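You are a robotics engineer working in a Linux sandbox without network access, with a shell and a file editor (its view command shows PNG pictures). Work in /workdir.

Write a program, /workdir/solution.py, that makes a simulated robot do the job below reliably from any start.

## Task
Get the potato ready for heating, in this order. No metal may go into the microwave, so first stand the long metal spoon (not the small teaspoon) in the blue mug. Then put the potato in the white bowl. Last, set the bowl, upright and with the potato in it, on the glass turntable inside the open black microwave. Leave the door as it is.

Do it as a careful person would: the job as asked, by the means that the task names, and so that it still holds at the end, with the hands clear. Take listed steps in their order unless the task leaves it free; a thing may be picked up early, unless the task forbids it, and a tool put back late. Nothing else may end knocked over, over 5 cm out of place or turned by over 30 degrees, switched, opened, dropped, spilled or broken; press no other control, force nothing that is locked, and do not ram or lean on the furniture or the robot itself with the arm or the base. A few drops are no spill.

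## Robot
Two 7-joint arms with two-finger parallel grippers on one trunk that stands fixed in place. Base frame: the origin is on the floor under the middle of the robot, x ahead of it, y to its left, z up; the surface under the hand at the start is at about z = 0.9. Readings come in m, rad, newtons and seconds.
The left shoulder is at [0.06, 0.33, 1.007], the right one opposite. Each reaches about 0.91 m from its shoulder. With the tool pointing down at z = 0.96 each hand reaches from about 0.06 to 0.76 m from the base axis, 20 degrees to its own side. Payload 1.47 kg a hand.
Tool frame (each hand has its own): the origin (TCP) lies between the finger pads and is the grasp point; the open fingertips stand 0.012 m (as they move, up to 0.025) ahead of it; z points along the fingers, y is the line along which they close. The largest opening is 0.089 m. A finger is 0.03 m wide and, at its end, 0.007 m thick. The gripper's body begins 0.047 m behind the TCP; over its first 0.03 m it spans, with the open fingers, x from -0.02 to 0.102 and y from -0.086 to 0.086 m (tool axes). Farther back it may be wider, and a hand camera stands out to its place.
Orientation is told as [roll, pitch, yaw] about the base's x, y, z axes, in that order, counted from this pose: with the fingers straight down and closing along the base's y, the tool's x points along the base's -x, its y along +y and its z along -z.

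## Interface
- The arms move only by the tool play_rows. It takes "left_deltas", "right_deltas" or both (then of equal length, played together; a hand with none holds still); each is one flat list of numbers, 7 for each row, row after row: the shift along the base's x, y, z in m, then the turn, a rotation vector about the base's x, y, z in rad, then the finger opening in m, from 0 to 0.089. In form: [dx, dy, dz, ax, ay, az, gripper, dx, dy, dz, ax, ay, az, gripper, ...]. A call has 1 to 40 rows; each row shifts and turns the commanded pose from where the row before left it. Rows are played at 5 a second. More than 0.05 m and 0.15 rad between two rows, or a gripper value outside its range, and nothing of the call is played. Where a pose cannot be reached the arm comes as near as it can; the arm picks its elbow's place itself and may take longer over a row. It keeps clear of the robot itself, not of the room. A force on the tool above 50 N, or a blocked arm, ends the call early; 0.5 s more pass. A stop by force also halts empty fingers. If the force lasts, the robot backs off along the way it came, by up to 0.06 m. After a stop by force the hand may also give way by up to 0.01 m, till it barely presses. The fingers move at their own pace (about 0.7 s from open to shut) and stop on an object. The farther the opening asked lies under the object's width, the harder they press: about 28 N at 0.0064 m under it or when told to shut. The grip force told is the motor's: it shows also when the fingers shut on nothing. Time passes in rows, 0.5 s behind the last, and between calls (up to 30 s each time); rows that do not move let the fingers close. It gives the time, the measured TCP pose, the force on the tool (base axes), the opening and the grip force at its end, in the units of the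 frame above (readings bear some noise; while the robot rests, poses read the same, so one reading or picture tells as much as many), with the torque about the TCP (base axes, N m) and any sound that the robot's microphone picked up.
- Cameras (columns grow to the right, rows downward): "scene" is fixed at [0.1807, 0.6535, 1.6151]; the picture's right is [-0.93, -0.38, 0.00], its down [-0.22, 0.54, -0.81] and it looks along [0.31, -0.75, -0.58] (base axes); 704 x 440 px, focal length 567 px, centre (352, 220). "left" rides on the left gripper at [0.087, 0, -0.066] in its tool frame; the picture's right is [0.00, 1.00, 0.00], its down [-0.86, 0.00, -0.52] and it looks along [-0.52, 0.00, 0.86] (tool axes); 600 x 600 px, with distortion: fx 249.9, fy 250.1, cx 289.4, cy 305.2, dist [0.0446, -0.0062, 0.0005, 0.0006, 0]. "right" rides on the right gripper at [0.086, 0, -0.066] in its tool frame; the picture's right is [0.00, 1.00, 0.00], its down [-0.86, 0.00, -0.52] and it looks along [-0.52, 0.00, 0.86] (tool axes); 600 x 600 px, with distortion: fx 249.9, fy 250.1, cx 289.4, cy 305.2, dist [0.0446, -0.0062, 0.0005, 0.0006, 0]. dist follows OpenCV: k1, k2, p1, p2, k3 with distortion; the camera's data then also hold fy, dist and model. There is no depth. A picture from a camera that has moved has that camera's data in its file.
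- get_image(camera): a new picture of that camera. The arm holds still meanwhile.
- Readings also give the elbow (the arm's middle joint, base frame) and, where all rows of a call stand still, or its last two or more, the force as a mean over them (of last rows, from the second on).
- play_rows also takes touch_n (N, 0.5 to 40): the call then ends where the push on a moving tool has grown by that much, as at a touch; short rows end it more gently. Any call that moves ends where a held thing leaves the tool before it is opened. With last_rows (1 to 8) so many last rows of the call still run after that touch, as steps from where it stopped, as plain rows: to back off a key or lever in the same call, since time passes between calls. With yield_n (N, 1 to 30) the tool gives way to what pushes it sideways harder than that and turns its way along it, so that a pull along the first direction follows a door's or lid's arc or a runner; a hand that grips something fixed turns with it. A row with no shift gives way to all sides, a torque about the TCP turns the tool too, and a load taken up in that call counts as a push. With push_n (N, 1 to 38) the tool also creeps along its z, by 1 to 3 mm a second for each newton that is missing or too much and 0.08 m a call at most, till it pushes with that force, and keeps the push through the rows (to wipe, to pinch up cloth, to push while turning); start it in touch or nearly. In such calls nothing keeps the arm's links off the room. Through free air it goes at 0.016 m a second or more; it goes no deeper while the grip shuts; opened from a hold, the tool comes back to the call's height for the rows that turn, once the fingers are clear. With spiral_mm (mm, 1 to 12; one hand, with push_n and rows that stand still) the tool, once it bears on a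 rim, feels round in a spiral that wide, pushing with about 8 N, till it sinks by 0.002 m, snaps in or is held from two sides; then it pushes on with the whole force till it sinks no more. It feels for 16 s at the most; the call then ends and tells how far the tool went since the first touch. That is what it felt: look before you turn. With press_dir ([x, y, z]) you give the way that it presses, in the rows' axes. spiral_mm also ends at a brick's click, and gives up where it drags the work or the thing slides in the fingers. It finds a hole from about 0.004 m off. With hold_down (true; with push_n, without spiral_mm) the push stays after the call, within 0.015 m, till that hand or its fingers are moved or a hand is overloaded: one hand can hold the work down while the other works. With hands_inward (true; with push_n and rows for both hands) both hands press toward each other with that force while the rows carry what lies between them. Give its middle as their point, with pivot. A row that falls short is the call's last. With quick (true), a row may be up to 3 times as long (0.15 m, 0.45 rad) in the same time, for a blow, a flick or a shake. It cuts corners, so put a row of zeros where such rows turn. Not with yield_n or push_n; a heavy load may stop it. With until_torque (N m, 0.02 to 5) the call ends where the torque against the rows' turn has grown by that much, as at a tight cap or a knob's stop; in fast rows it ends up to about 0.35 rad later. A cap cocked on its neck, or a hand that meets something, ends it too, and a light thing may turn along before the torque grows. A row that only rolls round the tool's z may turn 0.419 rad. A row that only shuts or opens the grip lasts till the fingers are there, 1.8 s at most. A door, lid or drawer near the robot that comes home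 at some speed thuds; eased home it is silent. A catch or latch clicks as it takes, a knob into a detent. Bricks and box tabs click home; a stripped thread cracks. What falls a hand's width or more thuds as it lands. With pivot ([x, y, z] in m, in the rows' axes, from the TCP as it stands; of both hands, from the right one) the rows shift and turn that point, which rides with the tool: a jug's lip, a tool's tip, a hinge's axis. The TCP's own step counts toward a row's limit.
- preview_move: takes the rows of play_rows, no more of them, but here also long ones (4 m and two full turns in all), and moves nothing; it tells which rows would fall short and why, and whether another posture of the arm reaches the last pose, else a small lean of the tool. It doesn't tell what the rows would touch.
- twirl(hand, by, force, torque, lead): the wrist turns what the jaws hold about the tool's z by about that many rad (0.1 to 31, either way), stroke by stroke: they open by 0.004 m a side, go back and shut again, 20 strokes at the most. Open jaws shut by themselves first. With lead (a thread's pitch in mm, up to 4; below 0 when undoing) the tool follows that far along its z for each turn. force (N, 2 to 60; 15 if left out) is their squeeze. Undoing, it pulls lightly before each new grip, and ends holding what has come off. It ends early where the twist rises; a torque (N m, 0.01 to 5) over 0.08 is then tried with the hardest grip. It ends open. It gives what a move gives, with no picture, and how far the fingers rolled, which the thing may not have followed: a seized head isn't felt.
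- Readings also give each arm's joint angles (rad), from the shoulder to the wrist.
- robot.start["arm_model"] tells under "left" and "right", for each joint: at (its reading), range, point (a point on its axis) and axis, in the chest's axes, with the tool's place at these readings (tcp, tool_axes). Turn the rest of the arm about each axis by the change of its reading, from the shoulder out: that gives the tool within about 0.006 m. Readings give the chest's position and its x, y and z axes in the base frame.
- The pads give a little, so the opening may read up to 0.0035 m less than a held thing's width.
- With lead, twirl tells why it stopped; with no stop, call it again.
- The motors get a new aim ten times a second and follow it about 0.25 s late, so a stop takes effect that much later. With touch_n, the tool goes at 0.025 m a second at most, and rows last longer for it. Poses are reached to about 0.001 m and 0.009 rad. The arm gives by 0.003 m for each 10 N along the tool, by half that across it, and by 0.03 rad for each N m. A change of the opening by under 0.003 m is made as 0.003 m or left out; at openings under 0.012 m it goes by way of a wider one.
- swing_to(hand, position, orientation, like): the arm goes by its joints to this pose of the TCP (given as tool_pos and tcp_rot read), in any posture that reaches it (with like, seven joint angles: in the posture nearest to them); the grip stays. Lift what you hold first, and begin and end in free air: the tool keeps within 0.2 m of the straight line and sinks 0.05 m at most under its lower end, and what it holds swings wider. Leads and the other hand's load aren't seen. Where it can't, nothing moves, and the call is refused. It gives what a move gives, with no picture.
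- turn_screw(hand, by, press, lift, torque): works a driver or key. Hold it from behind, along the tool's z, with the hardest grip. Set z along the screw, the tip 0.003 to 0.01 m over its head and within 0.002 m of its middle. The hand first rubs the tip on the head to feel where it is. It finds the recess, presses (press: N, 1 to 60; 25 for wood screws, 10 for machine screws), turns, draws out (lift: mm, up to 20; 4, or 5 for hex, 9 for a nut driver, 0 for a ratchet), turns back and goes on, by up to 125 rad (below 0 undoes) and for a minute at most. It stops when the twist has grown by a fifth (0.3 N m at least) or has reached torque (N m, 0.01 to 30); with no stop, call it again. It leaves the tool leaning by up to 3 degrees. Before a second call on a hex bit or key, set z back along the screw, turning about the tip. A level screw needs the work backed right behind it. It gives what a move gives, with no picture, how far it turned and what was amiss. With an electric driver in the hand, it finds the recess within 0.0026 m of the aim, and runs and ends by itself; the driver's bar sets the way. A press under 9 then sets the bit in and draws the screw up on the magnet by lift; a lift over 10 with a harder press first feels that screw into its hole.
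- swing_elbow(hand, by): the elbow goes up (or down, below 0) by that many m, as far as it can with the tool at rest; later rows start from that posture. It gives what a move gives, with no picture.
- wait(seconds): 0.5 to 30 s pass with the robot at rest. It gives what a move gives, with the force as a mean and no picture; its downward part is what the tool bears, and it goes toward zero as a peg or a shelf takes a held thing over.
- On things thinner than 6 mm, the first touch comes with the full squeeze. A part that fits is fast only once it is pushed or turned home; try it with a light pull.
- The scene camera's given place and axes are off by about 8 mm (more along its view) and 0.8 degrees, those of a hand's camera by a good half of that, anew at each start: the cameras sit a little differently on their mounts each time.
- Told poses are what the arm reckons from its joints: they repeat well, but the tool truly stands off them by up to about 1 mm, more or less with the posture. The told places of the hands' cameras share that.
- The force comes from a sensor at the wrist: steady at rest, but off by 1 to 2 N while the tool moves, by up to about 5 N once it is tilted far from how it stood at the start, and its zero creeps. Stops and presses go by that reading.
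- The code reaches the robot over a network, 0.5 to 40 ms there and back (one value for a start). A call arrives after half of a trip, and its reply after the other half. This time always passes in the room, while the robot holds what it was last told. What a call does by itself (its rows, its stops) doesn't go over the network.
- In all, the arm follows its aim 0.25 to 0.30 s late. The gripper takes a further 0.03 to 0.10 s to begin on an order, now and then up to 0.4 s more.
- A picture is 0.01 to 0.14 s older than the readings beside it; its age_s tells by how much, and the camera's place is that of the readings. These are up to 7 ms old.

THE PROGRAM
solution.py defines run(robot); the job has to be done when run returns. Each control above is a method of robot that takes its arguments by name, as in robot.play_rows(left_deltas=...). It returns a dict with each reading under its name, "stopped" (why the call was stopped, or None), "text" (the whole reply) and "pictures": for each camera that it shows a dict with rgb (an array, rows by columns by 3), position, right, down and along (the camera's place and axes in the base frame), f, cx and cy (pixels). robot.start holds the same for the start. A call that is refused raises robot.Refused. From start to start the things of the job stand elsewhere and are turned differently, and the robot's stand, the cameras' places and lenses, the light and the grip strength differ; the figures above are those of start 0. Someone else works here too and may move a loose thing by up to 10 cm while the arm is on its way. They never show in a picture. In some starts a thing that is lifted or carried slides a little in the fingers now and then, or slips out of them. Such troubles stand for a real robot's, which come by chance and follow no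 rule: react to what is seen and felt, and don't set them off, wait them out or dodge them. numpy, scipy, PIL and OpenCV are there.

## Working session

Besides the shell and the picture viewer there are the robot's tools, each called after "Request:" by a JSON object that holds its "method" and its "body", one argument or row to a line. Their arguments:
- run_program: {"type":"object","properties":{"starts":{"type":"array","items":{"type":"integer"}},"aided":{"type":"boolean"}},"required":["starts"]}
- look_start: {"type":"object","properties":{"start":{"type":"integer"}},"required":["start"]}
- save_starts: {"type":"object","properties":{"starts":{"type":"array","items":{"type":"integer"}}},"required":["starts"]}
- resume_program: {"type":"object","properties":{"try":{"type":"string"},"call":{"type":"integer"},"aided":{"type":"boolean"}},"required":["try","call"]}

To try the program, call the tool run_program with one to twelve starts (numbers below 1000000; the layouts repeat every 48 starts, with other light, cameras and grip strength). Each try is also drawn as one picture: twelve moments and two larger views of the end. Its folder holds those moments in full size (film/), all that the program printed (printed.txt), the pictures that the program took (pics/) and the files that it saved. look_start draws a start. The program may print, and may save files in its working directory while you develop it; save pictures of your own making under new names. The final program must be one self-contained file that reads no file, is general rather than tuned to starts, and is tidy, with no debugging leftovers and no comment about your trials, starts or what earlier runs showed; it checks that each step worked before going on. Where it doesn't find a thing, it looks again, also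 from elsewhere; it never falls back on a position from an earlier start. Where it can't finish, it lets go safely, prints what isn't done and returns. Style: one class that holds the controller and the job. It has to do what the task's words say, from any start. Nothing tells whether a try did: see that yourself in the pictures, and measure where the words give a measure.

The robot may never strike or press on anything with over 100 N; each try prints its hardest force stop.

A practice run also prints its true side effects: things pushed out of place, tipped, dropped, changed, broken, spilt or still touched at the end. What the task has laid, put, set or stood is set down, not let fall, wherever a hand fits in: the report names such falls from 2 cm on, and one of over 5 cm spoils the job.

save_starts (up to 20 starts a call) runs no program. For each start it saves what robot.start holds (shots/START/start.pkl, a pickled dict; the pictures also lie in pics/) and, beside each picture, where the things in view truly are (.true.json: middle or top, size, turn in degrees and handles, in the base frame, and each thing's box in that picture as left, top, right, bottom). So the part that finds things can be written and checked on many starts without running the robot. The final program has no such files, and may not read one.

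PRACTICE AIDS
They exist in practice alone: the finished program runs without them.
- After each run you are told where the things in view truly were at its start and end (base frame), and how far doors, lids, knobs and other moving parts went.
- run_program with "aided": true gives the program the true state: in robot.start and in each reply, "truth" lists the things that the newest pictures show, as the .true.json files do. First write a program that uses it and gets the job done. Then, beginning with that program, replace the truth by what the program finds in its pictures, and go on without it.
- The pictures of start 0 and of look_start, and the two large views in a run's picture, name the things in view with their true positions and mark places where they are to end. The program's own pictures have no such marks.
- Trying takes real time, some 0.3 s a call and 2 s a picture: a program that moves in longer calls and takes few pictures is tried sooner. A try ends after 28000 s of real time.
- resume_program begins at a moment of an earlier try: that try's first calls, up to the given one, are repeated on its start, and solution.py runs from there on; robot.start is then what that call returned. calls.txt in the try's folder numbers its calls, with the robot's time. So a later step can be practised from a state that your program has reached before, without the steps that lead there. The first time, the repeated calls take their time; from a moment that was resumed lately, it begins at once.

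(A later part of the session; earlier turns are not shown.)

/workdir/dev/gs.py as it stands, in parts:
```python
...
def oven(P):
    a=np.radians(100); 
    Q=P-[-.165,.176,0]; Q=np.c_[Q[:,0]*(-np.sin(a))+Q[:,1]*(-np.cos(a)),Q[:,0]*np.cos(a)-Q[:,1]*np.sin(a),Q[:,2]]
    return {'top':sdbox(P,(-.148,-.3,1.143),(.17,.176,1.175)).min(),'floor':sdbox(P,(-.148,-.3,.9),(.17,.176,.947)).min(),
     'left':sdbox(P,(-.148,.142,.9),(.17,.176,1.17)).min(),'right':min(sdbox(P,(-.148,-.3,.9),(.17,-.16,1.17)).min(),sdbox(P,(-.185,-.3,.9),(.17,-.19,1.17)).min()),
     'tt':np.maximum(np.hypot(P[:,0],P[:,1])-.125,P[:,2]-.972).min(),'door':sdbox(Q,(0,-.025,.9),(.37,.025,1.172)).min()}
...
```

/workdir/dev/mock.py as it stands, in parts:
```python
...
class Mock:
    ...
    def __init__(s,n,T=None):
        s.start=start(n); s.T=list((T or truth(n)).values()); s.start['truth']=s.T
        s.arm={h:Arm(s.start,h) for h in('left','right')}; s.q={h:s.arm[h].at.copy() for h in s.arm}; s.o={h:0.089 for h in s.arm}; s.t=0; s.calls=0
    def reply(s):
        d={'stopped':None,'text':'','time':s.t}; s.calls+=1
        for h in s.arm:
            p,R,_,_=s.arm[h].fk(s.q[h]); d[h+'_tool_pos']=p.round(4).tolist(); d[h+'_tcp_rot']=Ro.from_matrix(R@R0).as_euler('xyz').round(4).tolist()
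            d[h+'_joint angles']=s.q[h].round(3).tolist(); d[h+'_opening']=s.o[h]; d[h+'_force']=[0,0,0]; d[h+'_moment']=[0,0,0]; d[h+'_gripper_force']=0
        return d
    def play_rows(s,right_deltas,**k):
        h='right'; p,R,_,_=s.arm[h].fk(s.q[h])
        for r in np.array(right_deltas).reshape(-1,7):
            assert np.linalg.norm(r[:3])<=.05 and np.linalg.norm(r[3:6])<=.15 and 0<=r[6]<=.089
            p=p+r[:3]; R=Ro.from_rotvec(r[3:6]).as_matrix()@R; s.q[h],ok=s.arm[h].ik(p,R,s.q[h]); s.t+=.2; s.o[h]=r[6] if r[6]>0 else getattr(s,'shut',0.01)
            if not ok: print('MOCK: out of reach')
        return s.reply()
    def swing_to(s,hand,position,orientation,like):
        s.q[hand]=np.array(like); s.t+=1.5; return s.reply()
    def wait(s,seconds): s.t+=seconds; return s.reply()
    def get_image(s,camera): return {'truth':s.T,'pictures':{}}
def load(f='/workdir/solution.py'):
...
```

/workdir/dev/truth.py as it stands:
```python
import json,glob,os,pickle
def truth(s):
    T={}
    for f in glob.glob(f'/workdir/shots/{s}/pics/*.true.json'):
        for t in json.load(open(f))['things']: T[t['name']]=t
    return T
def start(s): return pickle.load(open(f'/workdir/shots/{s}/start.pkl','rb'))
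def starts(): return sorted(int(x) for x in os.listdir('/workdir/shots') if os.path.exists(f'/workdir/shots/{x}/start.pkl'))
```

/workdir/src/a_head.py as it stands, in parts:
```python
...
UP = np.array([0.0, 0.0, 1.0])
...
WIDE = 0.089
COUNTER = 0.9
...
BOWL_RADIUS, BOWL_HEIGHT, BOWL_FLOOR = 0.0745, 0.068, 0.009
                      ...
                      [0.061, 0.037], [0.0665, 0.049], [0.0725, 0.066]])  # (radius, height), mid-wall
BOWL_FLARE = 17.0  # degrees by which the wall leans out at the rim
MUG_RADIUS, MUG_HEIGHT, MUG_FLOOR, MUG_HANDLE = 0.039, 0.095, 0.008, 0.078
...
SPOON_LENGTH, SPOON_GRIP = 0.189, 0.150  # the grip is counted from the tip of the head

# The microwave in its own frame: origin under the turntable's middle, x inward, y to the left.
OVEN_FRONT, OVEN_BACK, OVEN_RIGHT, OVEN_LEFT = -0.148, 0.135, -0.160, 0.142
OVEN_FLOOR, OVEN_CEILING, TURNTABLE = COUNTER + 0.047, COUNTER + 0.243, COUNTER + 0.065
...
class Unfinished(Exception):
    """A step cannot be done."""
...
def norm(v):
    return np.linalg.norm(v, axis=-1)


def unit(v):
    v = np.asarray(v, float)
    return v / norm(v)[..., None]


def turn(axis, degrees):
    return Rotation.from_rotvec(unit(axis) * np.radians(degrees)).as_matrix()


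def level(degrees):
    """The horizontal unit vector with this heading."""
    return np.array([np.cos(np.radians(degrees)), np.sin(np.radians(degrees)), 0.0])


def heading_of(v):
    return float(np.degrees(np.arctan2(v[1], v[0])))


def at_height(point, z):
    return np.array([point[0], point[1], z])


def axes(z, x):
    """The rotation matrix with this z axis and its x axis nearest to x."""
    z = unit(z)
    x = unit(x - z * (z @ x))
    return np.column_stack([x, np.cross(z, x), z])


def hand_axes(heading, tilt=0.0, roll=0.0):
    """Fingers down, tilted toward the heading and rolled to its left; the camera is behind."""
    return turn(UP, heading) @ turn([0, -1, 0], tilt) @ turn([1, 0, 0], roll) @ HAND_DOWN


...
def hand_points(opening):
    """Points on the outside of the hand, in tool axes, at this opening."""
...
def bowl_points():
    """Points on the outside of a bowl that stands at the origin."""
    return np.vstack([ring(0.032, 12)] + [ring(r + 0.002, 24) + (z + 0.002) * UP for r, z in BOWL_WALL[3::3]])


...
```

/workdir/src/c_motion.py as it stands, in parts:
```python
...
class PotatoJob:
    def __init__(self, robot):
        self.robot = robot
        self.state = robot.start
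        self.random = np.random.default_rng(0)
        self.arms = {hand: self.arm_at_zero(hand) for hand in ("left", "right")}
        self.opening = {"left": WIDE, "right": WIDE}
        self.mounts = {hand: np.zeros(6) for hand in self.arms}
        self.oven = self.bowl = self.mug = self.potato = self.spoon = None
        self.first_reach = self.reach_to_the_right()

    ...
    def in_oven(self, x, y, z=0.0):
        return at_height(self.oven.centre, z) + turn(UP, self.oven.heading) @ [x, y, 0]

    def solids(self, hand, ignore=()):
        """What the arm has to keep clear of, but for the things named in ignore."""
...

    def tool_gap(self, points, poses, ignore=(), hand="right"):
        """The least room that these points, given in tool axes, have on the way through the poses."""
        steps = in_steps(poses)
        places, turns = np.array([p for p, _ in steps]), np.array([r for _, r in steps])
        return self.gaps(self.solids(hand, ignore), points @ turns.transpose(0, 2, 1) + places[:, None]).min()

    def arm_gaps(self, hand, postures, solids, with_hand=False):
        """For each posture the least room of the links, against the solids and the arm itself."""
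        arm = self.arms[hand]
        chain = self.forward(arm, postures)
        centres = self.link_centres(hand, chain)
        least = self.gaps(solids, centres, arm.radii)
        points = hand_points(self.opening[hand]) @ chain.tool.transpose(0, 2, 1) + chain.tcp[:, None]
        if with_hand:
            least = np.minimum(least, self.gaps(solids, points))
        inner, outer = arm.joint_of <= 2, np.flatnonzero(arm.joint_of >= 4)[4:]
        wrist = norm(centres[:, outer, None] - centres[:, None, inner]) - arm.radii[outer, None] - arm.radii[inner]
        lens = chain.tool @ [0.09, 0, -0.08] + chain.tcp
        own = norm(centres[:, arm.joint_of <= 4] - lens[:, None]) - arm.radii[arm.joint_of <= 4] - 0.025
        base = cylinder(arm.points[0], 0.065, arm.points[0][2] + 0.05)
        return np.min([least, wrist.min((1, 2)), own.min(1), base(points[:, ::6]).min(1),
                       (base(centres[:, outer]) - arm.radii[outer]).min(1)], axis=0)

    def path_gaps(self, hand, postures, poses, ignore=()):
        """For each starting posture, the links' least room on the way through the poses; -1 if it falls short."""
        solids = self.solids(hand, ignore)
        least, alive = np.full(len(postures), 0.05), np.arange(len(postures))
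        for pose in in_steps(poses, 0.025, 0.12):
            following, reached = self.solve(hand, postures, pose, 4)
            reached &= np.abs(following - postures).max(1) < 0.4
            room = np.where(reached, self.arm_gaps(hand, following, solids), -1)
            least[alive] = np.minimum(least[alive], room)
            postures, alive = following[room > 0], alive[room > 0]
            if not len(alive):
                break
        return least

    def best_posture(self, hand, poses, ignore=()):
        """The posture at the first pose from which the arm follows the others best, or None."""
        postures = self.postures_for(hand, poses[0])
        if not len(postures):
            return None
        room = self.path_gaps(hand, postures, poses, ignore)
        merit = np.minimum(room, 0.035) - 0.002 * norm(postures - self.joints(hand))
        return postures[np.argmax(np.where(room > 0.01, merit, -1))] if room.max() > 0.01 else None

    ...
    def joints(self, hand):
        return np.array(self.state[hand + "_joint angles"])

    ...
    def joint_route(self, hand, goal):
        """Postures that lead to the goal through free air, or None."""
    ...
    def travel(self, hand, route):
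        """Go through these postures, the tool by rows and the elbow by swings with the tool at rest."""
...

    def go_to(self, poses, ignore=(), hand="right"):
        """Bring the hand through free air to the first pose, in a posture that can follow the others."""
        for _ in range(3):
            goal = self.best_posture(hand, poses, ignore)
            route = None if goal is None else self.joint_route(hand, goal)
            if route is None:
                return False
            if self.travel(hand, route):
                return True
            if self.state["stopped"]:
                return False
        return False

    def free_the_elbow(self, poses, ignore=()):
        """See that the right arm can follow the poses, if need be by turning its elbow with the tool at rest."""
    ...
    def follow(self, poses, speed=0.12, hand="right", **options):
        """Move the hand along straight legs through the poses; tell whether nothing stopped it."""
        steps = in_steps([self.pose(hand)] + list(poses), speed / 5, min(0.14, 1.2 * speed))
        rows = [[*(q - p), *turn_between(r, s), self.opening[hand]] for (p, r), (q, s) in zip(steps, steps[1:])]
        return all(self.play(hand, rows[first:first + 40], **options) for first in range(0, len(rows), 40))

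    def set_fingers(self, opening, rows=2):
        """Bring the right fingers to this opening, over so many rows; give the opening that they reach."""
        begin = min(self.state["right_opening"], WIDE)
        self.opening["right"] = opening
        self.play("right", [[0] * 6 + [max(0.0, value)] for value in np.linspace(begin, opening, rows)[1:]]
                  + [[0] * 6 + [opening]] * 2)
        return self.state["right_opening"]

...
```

```bash
cd /workdir/src; cat > d_job.py <<'EOF'

    # ------------------------------------------------------------ looking round

    def get_ready(self):
        """Put the left camera over the counter, out of the right arm's way, and find the microwave."""
        if not self.go_to([(np.array([0.30, 0.33, 1.36]), hand_axes(-80, 22))], hand="left"):
            raise Unfinished("the left arm cannot get out of the way")
        for y, heading in ((-0.17, 0), (-0.2, -20), (-0.1, 20)):
            if self.oven is None and self.go_to([(np.array([0.42, y, 1.27]), hand_axes(heading, 30))]):
                self.look("first")
        if self.oven is None:
            raise Unfinished("the microwave is not to be seen")
        if self.go_to([(self.in_oven(-0.38, 0, COUNTER + 0.25), hand_axes(self.oven.heading, 38))]):
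            self.look("oven")

    def survey(self):
        """Look over the counter in front of the microwave, from the place that is nearest for the arm."""
        middle = self.in_oven(-0.55, 0, COUNTER + 0.37)
        poses = [(middle + 0.085 * level(heading) - [0.02, 0, 0], hand_axes(heading, -12)) for heading in (0, 180)]
        goals = [self.best_posture("right", [pose]) for pose in poses]
        ways = sorted((norm(goal - self.joints("right")), index) for index, goal in enumerate(goals) if goal is not None)
        self.set_fingers(WIDE)
        if not any(self.go_to([poses[index]]) for _, index in ways):
            raise Unfinished("there is no way to a place to look from")
        self.look("survey")
        self.look("survey", "left")

    def choose(self, plans, ignore):
        """The best of these plans that the arm can carry out."""
        for plan in sorted(plans, key=lambda plan: -plan.merit)[:16]:
            if self.best_posture("right", plan.poses, ignore) is not None:
                return plan
        return None

    def close_in(self, planner, name, ignore):
        """Hover over a thing until a look from there shows it where the plan has it; give that plan."""
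        plan = None
        for _ in range(4):
            plans = planner()
            near = [new for new in plans if plan and new.kind == plan.kind and norm(new.poses[0][0] - plan.poses[0][0]) < 0.015]
            if near and self.free_the_elbow(near[0].poses, ignore):
                return near[0]
            plan = self.choose(plans, ignore)
            if plan is None or not self.go_to(plan.poses, ignore):
                return None
            self.note("plan", name, plan.kind, plan.merit)
            self.look("above" + name)
        return None

    # ------------------------------------------------------------ the spoon

    def spoon_plans(self):
        along = unit(self.spoon.end - self.spoon.tip)
        slope = np.degrees(np.arcsin(along[2]))
        plans = []
        for tilt, roll in itertools.product((0, -12, 12), (0, 15, -15, 28, -28)):
            r = turn(along, roll) @ hand_axes(heading_of(along), slope - 27 + tilt)
            p = self.spoon.tip + SPOON_GRIP * along - 0.013 * r[:, 2]
            p[2] += max(0, COUNTER + 0.002 - (hand_points(0.01) @ r.T + p)[:, 2].min())
            above, lifted = (p - 0.08 * r[:, 2], r), (p + 0.115 * UP - 0.02 * level(heading_of(along)), r)
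            gap = self.tool_gap(hand_points(0.04), [above, (p, r), lifted], ["spoon", "counter"])
            if gap > 0.004:
                held = Record(tip=r.T @ (self.spoon.tip - p), end=r.T @ (self.spoon.end - p))
                plans.append(Record(kind=(tilt, roll), merit=min(gap, 0.012) - 0.0002 * (abs(tilt) + abs(roll)),
                                    poses=[above, (p, r), lifted], held=held))
        return plans

    def mug_plans(self, held):
        """Ways to bring the held spoon head first into the mug, so that it leans as it will come to rest."""
        along = unit(held.end - held.tip)
        own = axes(along, np.array([0, 1.0, 0]))
        spoon = np.vstack([np.linspace(held.tip, held.end, 12), held.tip + 0.03 * along + [[0, 0.02, 0], [0, -0.02, 0]]])
        shut, slack = hand_points(0.01), hand_points(0.04)
        plans = []
        for heading, (side, lean, cost) in itertools.product(range(-30, 211, 15), MUG_LEANS):
            def pose(lean, offset, z):
                way = level(heading + side)
                r = axes(UP + np.tan(np.radians(lean)) * way, level(heading + 90)) @ own.T
                return at_height(self.mug.centre + offset * way, z) - r @ held.tip, r
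            over, down = pose(lean / 3, 0, COUNTER + MUG_HEIGHT + 0.025), pose(lean, -0.0005 * lean, COUNTER + MUG_FLOOR)
            half = pose(lean / 2, -0.0001 * lean, COUNTER + 0.05)
            before, away = (over[0] - 0.075 * level(heading), over[1]), (down[0] - 0.06 * down[1][:, 2] + 0.02 * UP, down[1])
            gap = min(self.tool_gap(shut, [before, over, half, down], ["spoon"]), self.tool_gap(slack, [down, away], ["spoon"]),
                      self.tool_gap(spoon, [before, over, half, down], ["spoon", "mug", "mug handle", "counter"]) + 0.01)
            if gap > 0.008:
                merit = min(gap, 0.025) - cost - 0.00006 * abs(heading - 105)
                plans.append(Record(kind=(heading, side), merit=merit, poses=[before, over, half, down, away], load=spoon))
        return plans

    def stand_spoon(self):
        self.survey()
        self.set_fingers(0.04)
        plan = self.close_in(self.spoon_plans, "spoon", ["spoon"])
        if plan is None:
            raise Unfinished("no way to the spoon")
        above, grasp, lifted = plan.poses
        self.follow([above, (grasp[0] - 0.03 * grasp[1][:, 2], grasp[1])])
        self.look("nearspoon")
        self.follow([grasp], touch_n=4)
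        self.look("atspoon")
        self.set_fingers(0.0, 4)
        self.follow([lifted], 0.08)
        self.look("liftspoon")
        self.spoon, held = None, plan.held
        for plan in sorted(self.mug_plans(held), key=lambda plan: -plan.merit)[:20]:
            if (self.tool_gap(np.vstack([hand_points(0.01), plan.load]), [self.pose(), plan.poses[0]]) > 0.008
                    and self.free_the_elbow(plan.poses)):
                break
        else:
            raise Unfinished("no way to the mug")
        self.note("plan mug", plan.kind, plan.merit)
        self.follow(plan.poses[:1], 0.1)
        self.look("beforemug")
        self.look("beforemug", "left")
        held = self.truly_held(held)
        plan = next(new for new in self.mug_plans(held) if new.kind == plan.kind)
        before, over, half, down, away = plan.poses
        self.follow([over], 0.08)
        self.look("overmug")
        self.follow([half, down, (down[0] - 0.01 * UP, down[1])], touch_n=2.5)
        self.note("down", down[0])
        self.look("inmug")
        self.set_fingers(0.04, 5)
        self.follow([away], 0.06)
        self.look("awaymug")
        p, r = down
        self.spoon = Record(tip=p + r @ held.tip, end=p + r @ held.end, doubt=0.02)

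    # ------------------------------------------------------------ the potato

    def potato_plans(self):
        wide, holding = hand_points(WIDE), hand_points(0.075)
        plans = []
        for flip, off, tilt, roll in itertools.product((0, 180), (0, 12, -12), (0, 15, -15), (0, 12, -12, 22, -22)):
            r = hand_axes(self.potato.heading + flip + off, tilt, roll)
            p = self.potato.centre + (0.008 + 0.0002 * abs(roll)) * UP
            above = (p - 0.09 * r[:, 2], r)
            gap = min(self.tool_gap(wide, [above, (p, r)], ["potato", "counter"]), self.tool_gap(wide, [(p, r)], ["potato"]) + 0.01)
            if gap < 0.004:
                continue
            for heading in (30, 60, 0, 90, -30):
                twist = (heading - self.potato.heading + 90) % 180 - 90
                q, s = at_height(self.bowl, p[2] + BOWL_FLOOR), turn(UP, twist) @ r
                room = self.tool_gap(holding, [(q + 0.1 * UP, s), (q, s)], ["potato", "bowl", "counter"])
                if room > 0.01:
                    merit = (min(gap, 0.02) + min(room, 0.02) - 0.0003 * (abs(off) + abs(roll)) - 0.0002 * abs(tilt)
                             - 0.00005 * abs(heading - 35))
                    plans.append(Record(kind=(flip, off, tilt, roll, heading), merit=merit,
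                                        poses=[above, (p, r), (p + 0.11 * UP, r), (q + 0.1 * UP, s), (q, s)]))
        return plans

    def fill_bowl(self):
        self.survey()
        plan = self.close_in(self.potato_plans, "potato", ["potato"])
        if plan is None:
            raise Unfinished("no way to the potato")
        above, grasp, lifted, over, down = plan.poses
        self.follow([above, (grasp[0] - 0.045 * grasp[1][:, 2], grasp[1])])
        self.look("nearpotato")
        self.follow([grasp], touch_n=4)
        self.look("atpotato")
        self.set_fingers(0.0)
        self.follow([lifted], 0.08)
        self.look("liftpotato")
        self.follow([over], 0.1)
        self.look("overbowl")
        down = (at_height(self.bowl, down[0][2]), down[1])
        self.follow([(down[0] + 0.07 * UP, down[1]), (down[0] - 0.01 * UP, down[1])], touch_n=2.5)
        self.note("down", down[0])
        self.set_fingers(min(WIDE, self.state["right_opening"] + 0.014), 5)
        self.follow([(down[0] + 0.1 * UP, down[1])], 0.06)
        self.look("awaypotato")

    # ------------------------------------------------------------ the bowl

    @staticmethod
    def rim_hold(foot, side, heading, hold=RIM_HOLD):
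        """The pose with the bowl's wall between the fingers, on its left (1) or right (-1) side."""
        pitch, ahead, out, up = hold
        wall = turn([1, 0, 0], -side * BOWL_FLARE) @ UP
        fingers = np.cos(np.radians(pitch)) * level(0) - np.sin(np.radians(pitch)) * wall
        return foot + turn(UP, heading) @ [ahead, side * out, up], turn(UP, heading) @ axes(fingers, -UP)

    def bowl_plans(self):
        plans = []
        porch = self.in_oven(-0.27, 0, TURNTABLE + 0.028)
        for side, heading in itertools.product((1, -1), range(-90, 151, 15)):
            p, r = grasp = self.rim_hold(self.bowl, side, heading)
            above = (p + 0.065 * np.cross(level(heading), r[:, 1]) * np.sign(np.cross(level(heading), r[:, 1])[2]), r)
            entry = self.oven.heading + side * 40
            raised = at_height(self.bowl, porch[2])
            carry = [self.rim_hold(raised + share * (porch - raised), side, heading + share * (entry - heading))
                     for share in np.linspace(0, 1, 7)]
            load = np.vstack([hand_points(0.016), (bowl_points() + self.bowl - p) @ r])
            gap = min(self.tool_gap(hand_points(RIM_OPENING), [above, grasp], ["bowl", "potato", "counter"]),
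                      self.tool_gap(load, [grasp] + carry, ["bowl", "potato", "counter"]))
            if gap > 0.006:
                beside = self.tool_gap(hand_points(RIM_OPENING), [grasp], ["bowl", "counter"])
                merit = min(gap, 0.025) + 0.5 * min(beside, 0.004) - 0.00005 * abs(heading - entry) + 0.003 * side
                inside = self.rim_hold(self.in_oven(-0.07, 0, TURNTABLE + 0.01), side, entry)
                plans.append(Record(kind=(side, heading), merit=merit, poses=[above, grasp, *carry, inside]))
        return plans

    def load_oven(self):
        self.survey()
        self.set_fingers(RIM_OPENING)
        plan = self.close_in(self.bowl_plans, "bowl", ["bowl", "potato"])
        if plan is None:
            raise Unfinished("no way to the bowl")
        side, _ = plan.kind
        entry = self.oven.heading + side * 40
        above, grasp, *carry, _ = plan.poses
        self.follow([above])
        self.follow([grasp], touch_n=4)
        self.look("atbowl")
        self.set_fingers(0.0, 5)
        self.follow([(grasp[0] + 0.015 * UP, grasp[1])], 0.04)
        self.look("bowlup")
        self.follow(carry, 0.08)
        self.look("porch")

        def held(depth, lift, tilt=0.0):
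            foot = self.in_oven(depth, 0, TURNTABLE + lift)
            back = level(entry + side * 125)
            p, r = self.rim_hold(foot, side, entry)
            edge, tip = foot + 0.032 * back, turn(np.cross(UP, back), tilt)
            return edge + tip @ (p - edge), tip @ r
        self.follow([held(-0.2, 0.028)], 0.08)
        self.follow([held(-0.07, 0.024)], touch_n=4)
        self.follow([held(-0.07, -0.01)], 0.012, touch_n=2.5)
        hang = self.pose()[0][2] - held(0, 0)[0][2]
        self.note("hang", hang)
        self.look("touchdown")
        self.follow([held(-0.07, hang + 0.005, 6), held(-0.02, hang + 0.005, 6)], touch_n=8)
        self.note("in")
        self.follow([held(-0.02, hang - 0.01, 6)], 0.012, touch_n=2.5)
        hang = self.pose()[0][2] - held(0, 0, 6)[0][2]
        self.note("hang", hang)
        self.follow([held(-0.02, hang - 0.001, 2)], touch_n=6)
        self.note("level")
        self.look("set")
        self.set_fingers(RIM_OPENING, 6)
        foot = self.in_oven(-0.02, 0, TURNTABLE)
        out = [self.rim_hold(foot, side, entry, hold) for hold in RIM_EXIT]
        self.follow(out, touch_n=4)
        self.note("out")
        self.look("out")
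        self.follow([(out[-1][0] - 0.12 * level(self.oven.heading), out[-1][1])], 0.08)
        self.look("back")
        self.go_to([(self.in_oven(-0.33, 0, COUNTER + 0.22), hand_axes(self.oven.heading, 45))])
        self.look("final")

    def run(self):
        self.get_ready()
        self.stand_spoon()
        self.fill_bowl()
        self.load_oven()
EOF
cat > x_aid.py <<'EOF'

    # ------------------------------------------------------------ dev
    def note(self, *what):
        s = self.state
        print(f"{s['time']:6.1f}", *what, f"| p={s['right_tool_pos']} F={s['right_force']} M={s['right_moment']} o={s['right_opening']} q={s['right_joint angles']}")

    def take(self, reply):
        self.state = reply
        extra = [l for l in reply['text'].split('\n') if not l.startswith(('left', 'right', 'time', 'chest', 'truth'))]
        if reply['stopped'] or extra:
            self.note('STOP', str(reply['stopped'])[:110], [e[:150] for e in extra if not e.startswith('stopped')])

    def look(self, tag, hand="right"):
        import pickle
        r = self.robot.get_image(camera=hand)
        self.count = getattr(self, 'count', 0) + 1
        if r['pictures']:
            pic = dict(r['pictures'][hand]); pic['rgb'] = cv2.imencode('.png', pic['rgb'])[1]
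            pickle.dump({'pic': pic, 'truth': r['truth'], 'last': {k: v for k, v in self.state.items() if k not in ('pictures', 'truth', 'text')}}, open(f'p{self.count:02d}_{tag}_{hand}.pkl', 'wb'))
        self.take_truth(r['truth'], tag)

    def truly_held(self, held):
        t = self.latest.get('spoon'); p, r = self.pose()
        c = r.T @ (np.array(t['centre']) - p); c0 = self.spoon_centre_in_hand
        a = np.degrees(np.arctan2(c[0], c[2]) - np.arctan2(c0[0], c0[2]))
        self.note('spoon in hand', c0.round(3), c.round(3), round(a, 1))
        R = turn([0, 1, 0], a); shift = c - R @ c0
        return Record(tip=R @ held.tip + shift, end=R @ held.end + shift)

    def take_truth(self, truth, tag=''):
        p, r = self.pose()
        for t in truth:
            n = t['name']
            c = np.array(t.get('centre', t.get('top', [0, 0, 0])), float)
            if n in ('spoon', 'mug', 'potato', 'cereal bowl') and c[1] < 0.5:
                self.__dict__.setdefault('latest', {})[n] = t
                key = (t['centre'], t['yaw'], t['tilt'])
                old = self.__dict__.setdefault('seen', {}).get(n)
                if old is None or norm(np.subtract(old[0], key[0])) > 0.0015 or abs(old[2] - key[2]) > 1:
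                    self.seen[n] = key
                    print(f"{self.state['time']:6.1f}    truth", tag, n, key, t['foot_top_z'], 'in hand', (r.T @ (c - p)).round(3), self.state['right_opening'])
            if n == 'microwave cavity' and tag:
                self.oven = Record(centre=c, heading=t['yaw'] + 90)
            if n == 'cereal bowl':
                self.bowl = at_height(c, c[2] - 0.034)
            if n == 'mug' and c[1] < 0.5:
                self.mug = Record(centre=at_height(c - 0.019 * level(t['yaw']), COUNTER), handle=t['yaw'])
            if n == 'potato':
                self.potato = Record(centre=c, heading=t['yaw'])
            if n == 'spoon' and tag == 'atspoon':
                self.spoon_centre_in_hand = r.T @ (c - p)
            if n == 'spoon' and t['tilt'] < 40 and tag in ('', 'first', 'oven', 'survey', 'abovespoon') and c[2] < 0.97:
                u = level(t['yaw'] + 180)
                self.spoon = Record(tip=at_height(c - 0.082 * u, 0.912), end=at_height(c + 0.085 * u, 0.997), doubt=0.0)


def run(robot):
    job = PotatoJob(robot)
    job.take_truth(robot.start['truth'])
    try:
        job.run()
    except Unfinished as why:
        print('UNFINISHED', why)
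EOF
python3 - <<'EOF'
s=open('a_head.py').read()
s=s.replace("BOWL_FLARE = 17.0","BOWL_FLARE = 19.0")
s=s.replace("# The microwave in its own frame","""# Ways for the spoon to lean in the mug: to which side of the hand's heading, how far, and the drawback.
MUG_LEANS = [(0, 30, 0), (45, 22, 0.004), (-45, 22, 0.004), (90, 15, 0.007), (-90, 15, 0.007), (0, 6, 0.008), (180, 10, 0.01)]

# The hand at the bowl's rim: its pitch, and the TCP ahead of, out from and above the bowl's foot.
# The way out turns the hand about its highest point, because the microwave's ceiling is close.
RIM_HOLD, RIM_OPENING = (38, 0.001, 0.068, 0.0615), 0.036
RIM_EXIT = [(25, -0.007, 0.068, 0.080), (10, -0.017, 0.082, 0.102), (10, -0.10, 0.084, 0.104)]

# The microwave in its own frame""")
open('a_head.py','w').write(s)
EOF
cat > build_aid.sh <<'EOF'
cd /workdir/src; cat a_head.py c_motion.py d_job.py x_aid.py > ../solution.py
EOF
sh build_aid.sh; cd ../dev; python3 - <<'EOF'
s=open('mock.py').read()
s=s.replace("def play_rows(s,right_deltas,**k):\n        h='right';","def play_rows(s,right_deltas=None,left_deltas=None,**k):\n        h='right' if right_deltas else 'left'; right_deltas=right_deltas or left_deltas;")
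s=s.replace("    def get_image(s,camera): return {'truth':s.T,'pictures':{}}","    def get_image(s,camera): return {'truth':s.T,'pictures':{}}")
open('mock.py','w').write(s)
EOF
python3 mock.py 0 | cut -c1-220
```

```text
   0.0    truth  spoon ([0.475, -0.014, 0.959], -81.0, 33) [0.9, 1.018] in hand [-0.122  0.156  0.31 ] 0.0887
   0.0    truth  mug ([0.269, 0.11, 0.947], 8.0, 0) [0.9, 0.995] in hand [0.084 0.28  0.322] 0.0887
   0.0    truth  potato ([0.332, -0.047, 0.926], -166.0, 0) [0.9, 0.953] in hand [0.021 0.123 0.343] 0.0887
   0.0    truth  cereal bowl ([0.48, -0.07, 0.934], -90.0, 0) [0.9, 0.968] in hand [-0.127  0.1    0.335] 0.0887
   8.0 STOP None [''] | p=[0.3528, -0.1702, 1.2686] F=[0, 0, 0] M=[0, 0, 0] o=0.089 q=[1.093, -0.288, -0.418, 1.398, -0.128, 2.005, -2.505]
   8.6 STOP None [''] | p=[0.3528, -0.1702, 1.2686] F=[0, 0, 0] M=[0, 0, 0] o=0.089 q=[1.093, -0.288, -0.418, 1.398, -0.128, 2.005, -2.505]
  10.1 STOP None [''] | p=[0.3528, -0.1702, 1.2686] F=[0, 0, 0] M=[0, 0, 0] o=0.089 q=[1.093, -0.288, -0.418, 1.398, -0.128, 2.005, -2.505]
  11.7 STOP None [''] | p=[0.3819, -0.181, 1.33] F=[0, 0, 0] M=[0, 0, 0] o=0.089 q=[1.076, -0.193, -0.487, 1.131, -0.112, 2.028, -2.604]
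  13.2 STOP None [''] | p=[0.3819, -0.181, 1.33] F=[0, 0, 0] M=[0, 0, 0] o=0.089 q=[0.774, -0.171, -0.268, 1.132, -0.048, 2.023, -2.655]
  13.8 STOP None [''] | p=[0.3996, -0.1827, 1.3346] F=[0, 0, 0] M=[0, 0, 0] o=0.089 q=[0.778, -0.289, -0.22, 1.304, -0.146, 1.815, -2.634]
  15.3 STOP None [''] | p=[0.3996, -0.1826, 1.3346] F=[0, 0, 0] M=[0, 0, 0] o=0.089 q=[0.475, -0.279, -0.022, 1.306, -0.056, 1.807, -2.703]
  15.7 STOP None [''] | p=[0.409, -0.1781, 1.3351] F=[0, 0, 0] M=[0, 0, 0] o=0.089 q=[0.475, -0.345, 0.019, 1.421, -0.133, 1.669, -2.681]
  17.2 STOP None [''] | p=[0.409, -0.1781, 1.3351] F=[0, 0, 0] M=[0, 0, 0] o=0.089 q=[0.275, -0.35, 0.142, 1.423, -0.061, 1.663, -2.735]
  17.6 STOP None [''] | p=[0.42, -0.17, 1.33] F=[0, 0, 0] M=[0, 0, 0] o=0.089 q=[0.27, -0.402, 0.194, 1.536, -0.152, 1.527, -2.704]
  19.1 STOP None [''] | p=[0.42, -0.17, 1.3299] F=[0, 0, 0] M=[0, 0, 0] o=0.089 q=[0.076, -0.422, 0.307, 1.539, -0.066, 1.519, -2.767]
  19.7 STOP None [''] | p=[0.42, -0.17, 1.27] F=[0, 0, 0] M=[0, 0, 0] o=0.089 q=[0.096, -0.538, 0.287, 1.821, -0.043, 1.349, -2.762]
  20.9 STOP None [''] | p=[0.5077, -0.1253, 1.15] F=[0, 0, 0] M=[0, 0, 0] o=0.089 q=[-0.084, -0.359, 0.589, 2.038, -0.325, 0.948, -2.211]
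  21.5 STOP None [''] | p=[0.5077, -0.1253, 1.15] F=[0, 0, 0] M=[0, 0, 0] o=0.089 q=[-0.084, -0.359, 0.589, 2.038, -0.325, 0.948, -2.211]
  24.9 STOP None [''] | p=[0.3538, -0.1279, 1.2488] F=[0, 0, 0] M=[0, 0, 0] o=0.089 q=[-0.392, -0.68, 0.639, 1.726, 0.237, 1.645, -0.596]
  26.4 STOP None [''] | p=[0.3537, -0.1279, 1.2488] F=[0, 0, 0] M=[0, 0, 0] o=0.089 q=[-0.303, -0.641, 0.612, 1.73, 0.181, 1.631, -0.544]
  28.2 STOP None [''] | p=[0.2394, -0.0784, 1.27] F=[0, 0, 0] M=[0, 0, 0] o=0.089 q=[-0.462, -0.812, 0.623, 1.563, 0.476, 2.009, 0.31]
  29.7 STOP None [''] | p=[0.2393, -0.0784, 1.27] F=[0, 0, 0] M=[0, 0, 0] o=0.089 q=[-0.418, -0.79, 0.623, 1.566, 0.45, 1.993, 0.338]
  30.3 STOP None [''] | p=[0.2393, -0.0784, 1.27] F=[0, 0, 0] M=[0, 0, 0] o=0.04 q=[-0.418, -0.79, 0.623, 1.566, 0.45, 1.993, 0.338]
  31.7 STOP None [''] | p=[0.2581, -0.0228, 1.3042] F=[0, 0, 0] M=[0, 0, 0] o=0.04 q=[-0.853, -0.532, 1.2, 0.974, 0.283, 2.217, 0.443]
  33.2 STOP None [''] | p=[0.2581, -0.0228, 1.3042] F=[0, 0, 0] M=[0, 0, 0] o=0.04 q=[-0.797, -0.459, 1.278, 0.98, 0.191, 2.198, 0.516]
  33.6 STOP None [''] | p=[0.2571, -0.0282, 1.3325] F=[0, 0, 0] M=[0, 0, 0] o=0.04 q=[-0.931, -0.423, 1.368, 0.809, 0.206, 2.267, 0.507]
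  35.1 STOP None [''] | p=[0.2571, -0.0282, 1.3325] F=[0, 0, 0] M=[0, 0, 0] o=0.04 q=[-0.905, -0.364, 1.465, 0.813, 0.118, 2.256, 0.567]
  35.5 STOP None [''] | p=[0.2538, -0.0478, 1.3677] F=[0, 0, 0] M=[0, 0, 0] o=0.04 q=[-1.01, -0.323, 1.505, 0.646, 0.151, 2.319, 0.558]
  37.0 STOP None [''] | p=[0.2538, -0.0477, 1.3678] F=[0, 0, 0] M=[0, 0, 0] o=0.04 q=[-1.013, -0.27, 1.652, 0.646, 0.044, 2.315, 0.618]
  40.0 STOP None [''] | p=[0.4471, 0.0068, 1.2043] F=[0, 0, 0] M=[0, 0, 0] o=0.04 q=[-1.865, -0.632, 1.824, 0.749, 0.689, 2.138, 1.782]
  41.5 STOP None [''] | p=[0.4472, 0.0068, 1.2043] F=[0, 0, 0] M=[0, 0, 0] o=0.04 q=[-1.856, -0.69, 1.673, 0.734, 0.812, 2.181, 1.743]
  41.9 STOP None [''] | p=[0.4582, 0.0268, 1.1432] F=[0, 0, 0] M=[0, 0, 0] o=0.04 q=[-1.741, -0.755, 1.652, 0.947, 0.813, 2.057, 1.709]
  43.4 STOP None [''] | p=[0.4582, 0.0268, 1.1432] F=[0, 0, 0] M=[0, 0, 0] o=0.04 q=[-1.744, -0.821, 1.532, 0.934, 0.92, 2.108, 1.672]
  43.8 STOP None [''] | p=[0.4643, 0.0356, 1.0981] F=[0, 0, 0] M=[0, 0, 0] o=0.04 q=[-1.618, -0.878, 1.491, 1.144, 0.928, 1.974, 1.636]
  45.3 STOP None [''] | p=[0.4643, 0.0356, 1.0981] F=[0, 0, 0] M=[0, 0, 0] o=0.04 q=[-1.633, -0.952, 1.391, 1.134, 1.027, 2.035, 1.601]
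  45.7 STOP None [''] | p=[0.4669, 0.0371, 1.073] F=[0, 0, 0] M=[0, 0, 0] o=0.04 q=[-1.495, -1.009, 1.327, 1.343, 1.048, 1.896, 1.559]
  47.2 STOP None [''] | p=[0.4669, 0.0371, 1.073] F=[0, 0, 0] M=[0, 0, 0] o=0.04 q=[-1.522, -1.083, 1.249, 1.334, 1.134, 1.962, 1.53]
  47.2 plan spoon (0, 0) 0.012 | p=[0.4669, 0.0371, 1.073] F=[0, 0, 0] M=[0, 0, 0] o=0.04 q=[-1.522, -1.083, 1.249, 1.334, 1.134, 1.962, 1.53]
  48.0 STOP None [''] | p=[0.4669, 0.037, 1.0231] F=[0, 0, 0] M=[0, 0, 0] o=0.04 q=[-1.458, -1.165, 1.271, 1.485, 1.171, 1.879, 1.487]
  48.4 STOP None [''] | p=[0.4669, 0.0371, 0.993] F=[0, 0, 0] M=[0, 0, 0] o=0.04 q=[-1.429, -1.21, 1.295, 1.559, 1.199, 1.833, 1.468]
  49.4 STOP None [''] | p=[0.4669, 0.0371, 0.993] F=[0, 0, 0] M=[0, 0, 0] o=0.01 q=[-1.429, -1.21, 1.295, 1.559, 1.199, 1.833, 1.468]
  51.0 STOP None [''] | p=[0.4701, 0.0173, 1.1081] F=[0, 0, 0] M=[0, 0, 0] o=0.01 q=[-1.571, -1.021, 1.229, 1.261, 1.098, 2.017, 1.517]
  52.5 STOP None [''] | p=[0.4701, 0.0173, 1.1081] F=[0, 0, 0] M=[0, 0, 0] o=0.01 q=[-1.544, -0.954, 1.305, 1.269, 1.015, 1.957, 1.546]
  54.0 STOP None [''] | p=[0.4701, 0.0173, 1.1081] F=[0, 0, 0] M=[0, 0, 0] o=0.01 q=[-1.493, -0.742, 1.536, 1.296, 0.765, 1.795, 1.655]
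  55.5 STOP None [''] | p=[0.4701, 0.0173, 1.1081] F=[0, 0, 0] M=[0, 0, 0] o=0.01 q=[-1.517, -0.536, 1.795, 1.321, 0.524, 1.674, 1.785]
  55.5 plan mug (105, 0) 0.025 | p=[0.4701, 0.0173, 1.1081] F=[0, 0, 0] M=[0, 0, 0] o=0.01 q=[-1.517, -0.536, 1.795, 1.321, 0.524, 1.674, 1.785]
  57.7 STOP None [''] | p=[0.2655, 0.05, 1.1755] F=[0, 0, 0] M=[0, 0, 0] o=0.01 q=[-0.242, -0.705, 0.595, 2.2, 1.296, 1.589, 1.54]
  57.7 spoon in hand [ 0.052 -0.     0.034] [ 0.243 -0.186  0.038] 24.5 | p=[0.2655, 0.05, 1.1755] F=[0, 0, 0] M=[0, 0, 0] o=0.01 q=[-0.242, -0.705, 0.595, 2.2, 1.296, 1.589, 1.54]
  61.3 STOP None [''] | p=[0.0637, 0.0858, 1.3589] F=[0, 0, 0] M=[0, 0, 0] o=0.01 q=[0.022, -1.132, 0.436, 2.2, 1.746, 1.532, 2.017]
  63.3 STOP None [''] | p=[0.0379, 0.1816, 1.2071] F=[0, 0, 0] M=[0, 0, 0] o=0.01 q=[-0.071, -1.176, 0.805, 2.174, 1.701, 1.468, 2.019]
  63.3 down [0.037945   0.18162331 1.21708377] | p=[0.0379, 0.1816, 1.2071] F=[0, 0, 0] M=[0, 0, 0] o=0.01 q=[-0.071, -1.176, 0.805, 2.174, 1.701, 1.468, 2.019]
  64.5 STOP None [''] | p=[0.0379, 0.1816, 1.2071] F=[0, 0, 0] M=[0, 0, 0] o=0.04 q=[-0.071, -1.176, 0.805, 2.174, 1.701, 1.468, 2.019]
  65.9 STOP None [''] | p=[0.0511, 0.1327, 1.2693] F=[0, 0, 0] M=[0, 0, 0] o=0.04 q=[-0.057, -1.114, 0.619, 2.104, 1.56, 1.591, 2.058]
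  66.5 STOP None [''] | p=[0.0511, 0.1327, 1.2693] F=[0, 0, 0] M=[0, 0, 0] o=0.089 q=[-0.057, -1.114, 0.619, 2.104, 1.56, 1.591, 2.058]
  67.3 STOP None [''] | p=[0.0844, 0.1007, 1.2487] F=[0, 0, 0] M=[0, 0, 0] o=0.089 q=[-0.124, -1.032, 0.605, 1.971, 1.278, 1.728, 1.666]
  68.8 STOP None [''] | p=[0.0845, 0.1007, 1.2486] F=[0, 0, 0] M=[0, 0, 0] o=0.089 q=[-0.058, -0.994, 0.608, 1.975, 1.233, 1.668, 1.682]
  71.2 STOP None [''] | p=[0.2393, -0.0784, 1.27] F=[0, 0, 0] M=[0, 0, 0] o=0.089 q=[-0.107, -0.652, 0.585, 1.586, 0.274, 1.909, 0.53]
  72.7 STOP None [''] | p=[0.2393, -0.0784, 1.27] F=[0, 0, 0] M=[0, 0, 0] o=0.089 q=[-0.062, -0.635, 0.574, 1.588, 0.251, 1.901, 0.556]
  74.5 STOP None [''] | p=[0.3094, -0.0526, 1.0209] F=[0, 0, 0] M=[0, 0, 0] o=0.089 q=[0.05, -0.722, 0.705, 2.425, 0.381, 1.081, 0.286]
  74.5 plan potato (0, 0, -15, 0, 90) 0.034249999999999996 | p=[0.3094, -0.0526, 1.0209] F=[0, 0, 0] M=[0, 0, 0] o=0.089 q=[0.05, -0.722, 0.705, 2.425, 0.381, 1.081, 0.286]
  75.1 STOP None [''] | p=[0.3207, -0.0499, 0.9775] F=[0, 0, 0] M=[0, 0, 0] o=0.089 q=[0.026, -0.655, 0.775, 2.502, 0.398, 0.932, 0.288]
  75.5 STOP None [''] | p=[0.332, -0.047, 0.934] F=[0, 0, 0] M=[0, 0, 0] o=0.089 q=[-0.022, -0.556, 0.863, 2.561, 0.399, 0.769, 0.301]
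  76.1 STOP None [''] | p=[0.332, -0.047, 0.934] F=[0, 0, 0] M=[0, 0, 0] o=0.01 q=[-0.022, -0.556, 0.863, 2.561, 0.399, 0.769, 0.301]
  77.5 STOP None [''] | p=[0.332, -0.047, 1.044] F=[0, 0, 0] M=[0, 0, 0] o=0.01 q=[-0.011, -0.652, 0.71, 2.32, 0.343, 1.112, 0.277]
  79.9 STOP None [''] | p=[0.48, -0.07, 1.043] F=[0, 0, 0] M=[0, 0, 0] o=0.01 q=[0.099, -0.051, 0.346, 1.92, 0.276, 1.169, -1.221]
  81.1 STOP None [''] | p=[0.48, -0.07, 0.933] F=[0, 0, 0] M=[0, 0, 0] o=0.01 q=[0.112, 0.041, 0.36, 2.141, 0.289, 0.862, -1.277]
  81.1 down [ 0.48  -0.07   0.943] | p=[0.48, -0.07, 0.933] F=[0, 0, 0] M=[0, 0, 0] o=0.01 q=[0.112, 0.041, 0.36, 2.141, 0.289, 0.862, -1.277]
  82.3 STOP None [''] | p=[0.48, -0.07, 0.933] F=[0, 0, 0] M=[0, 0, 0] o=0.024 q=[0.112, 0.041, 0.36, 2.141, 0.289, 0.862, -1.277]
  84.3 STOP None [''] | p=[0.48, -0.07, 1.043] F=[0, 0, 0] M=[0, 0, 0] o=0.024 q=[0.098, -0.051, 0.346, 1.92, 0.276, 1.169, -1.221]
  84.9 STOP None [''] | p=[0.48, -0.07, 1.043] F=[0, 0, 0] M=[0, 0, 0] o=0.089 q=[0.098, -0.051, 0.346, 1.92, 0.276, 1.169, -1.221]
  86.9 STOP None [''] | p=[0.3627, -0.0886, 1.2222] F=[0, 0, 0] M=[0, 0, 0] o=0.089 q=[0.021, -0.421, 0.412, 1.722, 0.275, 1.61, -0.204]
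  88.4 STOP None [''] | p=[0.3627, -0.0887, 1.2222] F=[0, 0, 0] M=[0, 0, 0] o=0.089 q=[-0.136, -0.453, 0.506, 1.717, 0.337, 1.631, -0.259]
  89.8 STOP None [''] | p=[0.2393, -0.0784, 1.27] F=[0, 0, 0] M=[0, 0, 0] o=0.089 q=[-0.259, -0.716, 0.613, 1.578, 0.357, 1.943, 0.44]
  90.4 STOP None [''] | p=[0.2393, -0.0784, 1.27] F=[0, 0, 0] M=[0, 0, 0] o=0.036 q=[-0.259, -0.716, 0.613, 1.578, 0.357, 1.943, 0.44]
UNFINISHED no way to the bowl
cpu 8.310151815414429
```

```bash
cd /workdir/src; python3 - <<'EOF'
s=open('c_motion.py').read()
s=s.replace('''    def path_gaps(self, hand, postures, poses, ignore=()):''','''    def path_gaps(self, hand, postures, poses):''')
s=s.replace('''        solids = self.solids(hand, ignore)
        least, alive''','''        solids = self.solids(hand)
        least, alive''')
s=s.replace('''    def best_posture(self, hand, poses, ignore=()):''','''    def best_posture(self, hand, poses):''')
s=s.replace('''        room = self.path_gaps(hand, postures, poses, ignore)
        merit = np.minimum(room, 0.035) - 0.002 * norm(postures - self.joints(hand))
''','''        room = self.path_gaps(hand, postures, poses)
        merit = np.minimum(room, 0.025) - 0.002 * norm(postures - self.joints(hand)) - 0.002 * norm(postures[:, [0, 1, 2, 4]])
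''')
i=s.index('    def go_to(self'); j=s.index('    def take(self, reply)')
s=s[:i]+'''    def go_to(self, poses, hand="right"):
        """Bring the hand through free air to the first pose, in a posture that can follow the others."""
        for _ in range(3):
            here, outline = self.pose(hand), self.outline(hand)
            needed = min(0.015, *(self.tool_gap(outline, [end], hand=hand) - 0.002 for end in (here, poses[0])))
            if self.tool_gap(outline, [here, poses[0]], hand=hand) > needed and self.can_follow(poses, hand):
                return self.follow(poses[:1], 0.12, hand)
            goal = self.best_posture(hand, poses)
            route = None if goal is None else self.joint_route(hand, goal)
            if route is None:
                return False
            if self.travel(hand, route) and self.can_follow(poses, hand, 0.005):
                return True
            if self.state["stopped"]:
                return False
        return False

    def can_follow(self, poses, hand="right", room=0.012):
        return self.path_gaps(hand, self.joints(hand)[None], [self.pose(hand)] + list(poses))[0] > room

'''+s[j:]
s=s.replace('''        points = hand_points(self.opening[hand]) @ chain.tool''','''        points = self.outline(hand) @ chain.tool''')
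s=s.replace('''    def tool_gap(self, points''','''    def outline(self, hand="right"):
        """Points on the hand and on what it holds, in tool axes."""
        points = hand_points(self.state[hand + "_opening"])
        return points if hand == "left" or self.load is None else np.vstack([points, self.load])

    def tool_gap(self, points''')
s=s.replace("self.oven = self.bowl = self.mug = self.potato = self.spoon = None","self.oven = self.bowl = self.mug = self.potato = self.spoon = self.load = None")
open('c_motion.py','w').write(s)

s=open('d_job.py').read()
s=s.replace('''def choose(self, plans, ignore):''','''def choose(self, plans):''').replace('''self.best_posture("right", plan.poses, ignore)''','''self.best_posture("right", plan.poses)''')
s=s.replace('''def close_in(self, planner, name, ignore):''','''def close_in(self, planner, name):''')
s=s.replace('''self.free_the_elbow(near[0].poses, ignore)''','''self.can_follow(near[0].poses, room=0.004)''').replace("self.choose(plans, ignore)","self.choose(plans)").replace("self.go_to(plan.poses, ignore)","self.go_to(plan.poses)")
s=s.replace(''', "spoon", ["spoon"])''',''', "spoon")''').replace(''', "potato", ["potato"])''',''', "potato")''').replace(''', "bowl", ["bowl", "potato"])''',''', "bowl")''')
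i=s.index('        for plan in sorted(self.mug_plans(held)'); j=s.index('        before, over, half, down, away = plan.poses')
s=s[:i]+'''        self.held = held
        self.load = np.linspace(held.tip, held.end, 12)
        plan = self.close_in(lambda: self.mug_plans(self.held), "mug")
        if plan is None:
            raise Unfinished("no way to the mug")
        self.look("beforemug", "left")
        held = self.held
'''+s[j:]
s=s.replace('''        self.set_fingers(0.04, 5)
''','''        self.set_fingers(0.04, 5)
        self.load = None
''')
s=s.replace('''< 0.015]''','''< 0.03]''')
open('d_job.py','w').write(s)
s=open('x_aid.py').read()
s=s.replace('''        self.take_truth(r['truth'], tag)
''','''        self.take_truth(r['truth'], tag)
        if tag == 'atspoon': self.held0 = None
        if tag == 'abovemug':
            self.held0 = self.held0 or self.held
            self.held = self.truly_held(self.held0)
''')
s=s.replace("if not l.startswith(('left'","if l and not l.startswith(('left'")
open('x_aid.py','w').write(s)
s=open('../dev/mock.py').read()
s=s.replace("""            if not ok: print('MOCK: out of reach')
""","""            if not ok: print('MOCK: out of reach')
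            if h=='right': s.carry(p,R,r[6])
""")
s=s.replace("    def swing_to","""    def carry(s,p,R,o):
        names={'spoon':0.012,'potato':0.066,'cereal bowl':0.016}
        if o<=0 and not getattr(s,'got',None):
            s.n=getattr(s,'n',-1)+1; t=[t for t in s.T if t['name']==list(names)[min(s.n,2)]][0]
            s.got=(t,R.T@(np.array(t['centre'])-p),R.copy(),t['yaw']); s.shut=names[t['name']]
        if o<=0:
            t,c,R1,yaw=s.got; t['centre']=(p+R@c).round(3).tolist(); s.o['right']=s.shut
            v=R@R1.T@[np.cos(np.radians(yaw)),np.sin(np.radians(yaw)),0]; t['yaw']=round(np.degrees(np.arctan2(v[1],v[0])))
            if t['name']=='spoon' and t['centre'][2]>.97: t['tilt']=80
        elif getattr(s,'got',None) and o>s.shut+.002: s.got=None
    def swing_to""")
s=s.replace("s.T=list((T or truth(n)).values())","s.T=copy.deepcopy(list((T or truth(n)).values()))")
open('../dev/mock.py','w').write(s)
EOF
sh build_aid.sh; cd ../dev; python3 mock.py 0 | grep -v truth| cut -c1-200
```

```text
  27.8 plan spoon (0, 0) 0.012 | p=[0.4669, 0.0371, 1.073] F=[0, 0, 0] M=[0, 0, 0] o=0.04 q=[-1.453, -0.808, 1.534, 1.367, 0.821, 1.737, 1.655]
  38.9 plan mug (105, 0) 0.025 | p=[0.2655, 0.05, 1.1755] F=[0, 0, 0] M=[0, 0, 0] o=0.012 q=[-0.128, -0.66, 0.54, 2.204, 1.247, 1.514, 1.559]
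  38.9 spoon in hand [0.052 0.    0.034] [0.052 0.001 0.034] 0.1 | p=[0.2655, 0.05, 1.1755] F=[0, 0, 0] M=[0, 0, 0] o=0.012 q=[-0.128, -0.66, 0.54, 2.204, 1.247, 1.514, 1.559]
  41.5 down [0.2369657  0.15852356 1.04863729] | p=[0.237, 0.1586, 1.0386] F=[0, 0, 0] M=[0, 0, 0] o=0.012 q=[-0.32, -0.54, 1.181, 2.115, 1.113, 1.126, 1.74]
  49.5 plan potato (0, 0, 0, 0, 30) 0.03975 | p=[0.332, -0.047, 1.024] F=[0, 0, 0] M=[0, 0, 0] o=0.089 q=[0.013, -0.384, 0.679, 2.166, 0.248, 1.289, 0.341]
  55.3 down [ 0.48  -0.07   0.943] | p=[0.48, -0.07, 0.933] F=[0, 0, 0] M=[0, 0, 0] o=0.066 q=[-0.065, 0.142, 0.646, 2.004, -0.099, 1.026, 0.104]
  71.4 plan bowl (1, 30) 0.0297 | p=[0.4469, -0.0106, 1.0245] F=[0, 0, 0] M=[0, 0, 0] o=0.036 q=[0.05, -0.378, 0.602, 2.503, -1.129, 0.162, -1.643]
  82.4 hang -0.010000000000000231 | p=[0.7789, -0.1482, 1.0165] F=[0, 0, 0] M=[0, 0, 0] o=0.016 q=[-0.122, 0.51, 0.364, 1.641, -1.131, 0.138, -2.14]
  83.2 in | p=[0.8216, -0.1587, 1.0187] F=[0, 0, 0] M=[0, 0, 0] o=0.016 q=[-0.023, 0.626, 0.227, 1.457, -1.246, 0.104, -2.072]
  84.6 hang -0.019945482555870475 | p=[0.8217, -0.1587, 1.0038] F=[0, 0, 0] M=[0, 0, 0] o=0.016 q=[0.01, 0.644, 0.175, 1.451, -1.309, 0.077, -1.991]
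  84.8 level | p=[0.8252, -0.1609, 1.0047] F=[0, 0, 0] M=[0, 0, 0] o=0.016 q=[-0.09, 0.664, 0.324, 1.454, -1.099, 0.137, -2.23]
  87.8 out | p=[0.7282, -0.1884, 1.069] F=[0, 0, 0] M=[0, 0, 0] o=0.036 q=[0.78, 0.596, -0.925, 1.996, -0.565, -0.929, -2.342]
cpu 9.863646984100342
```

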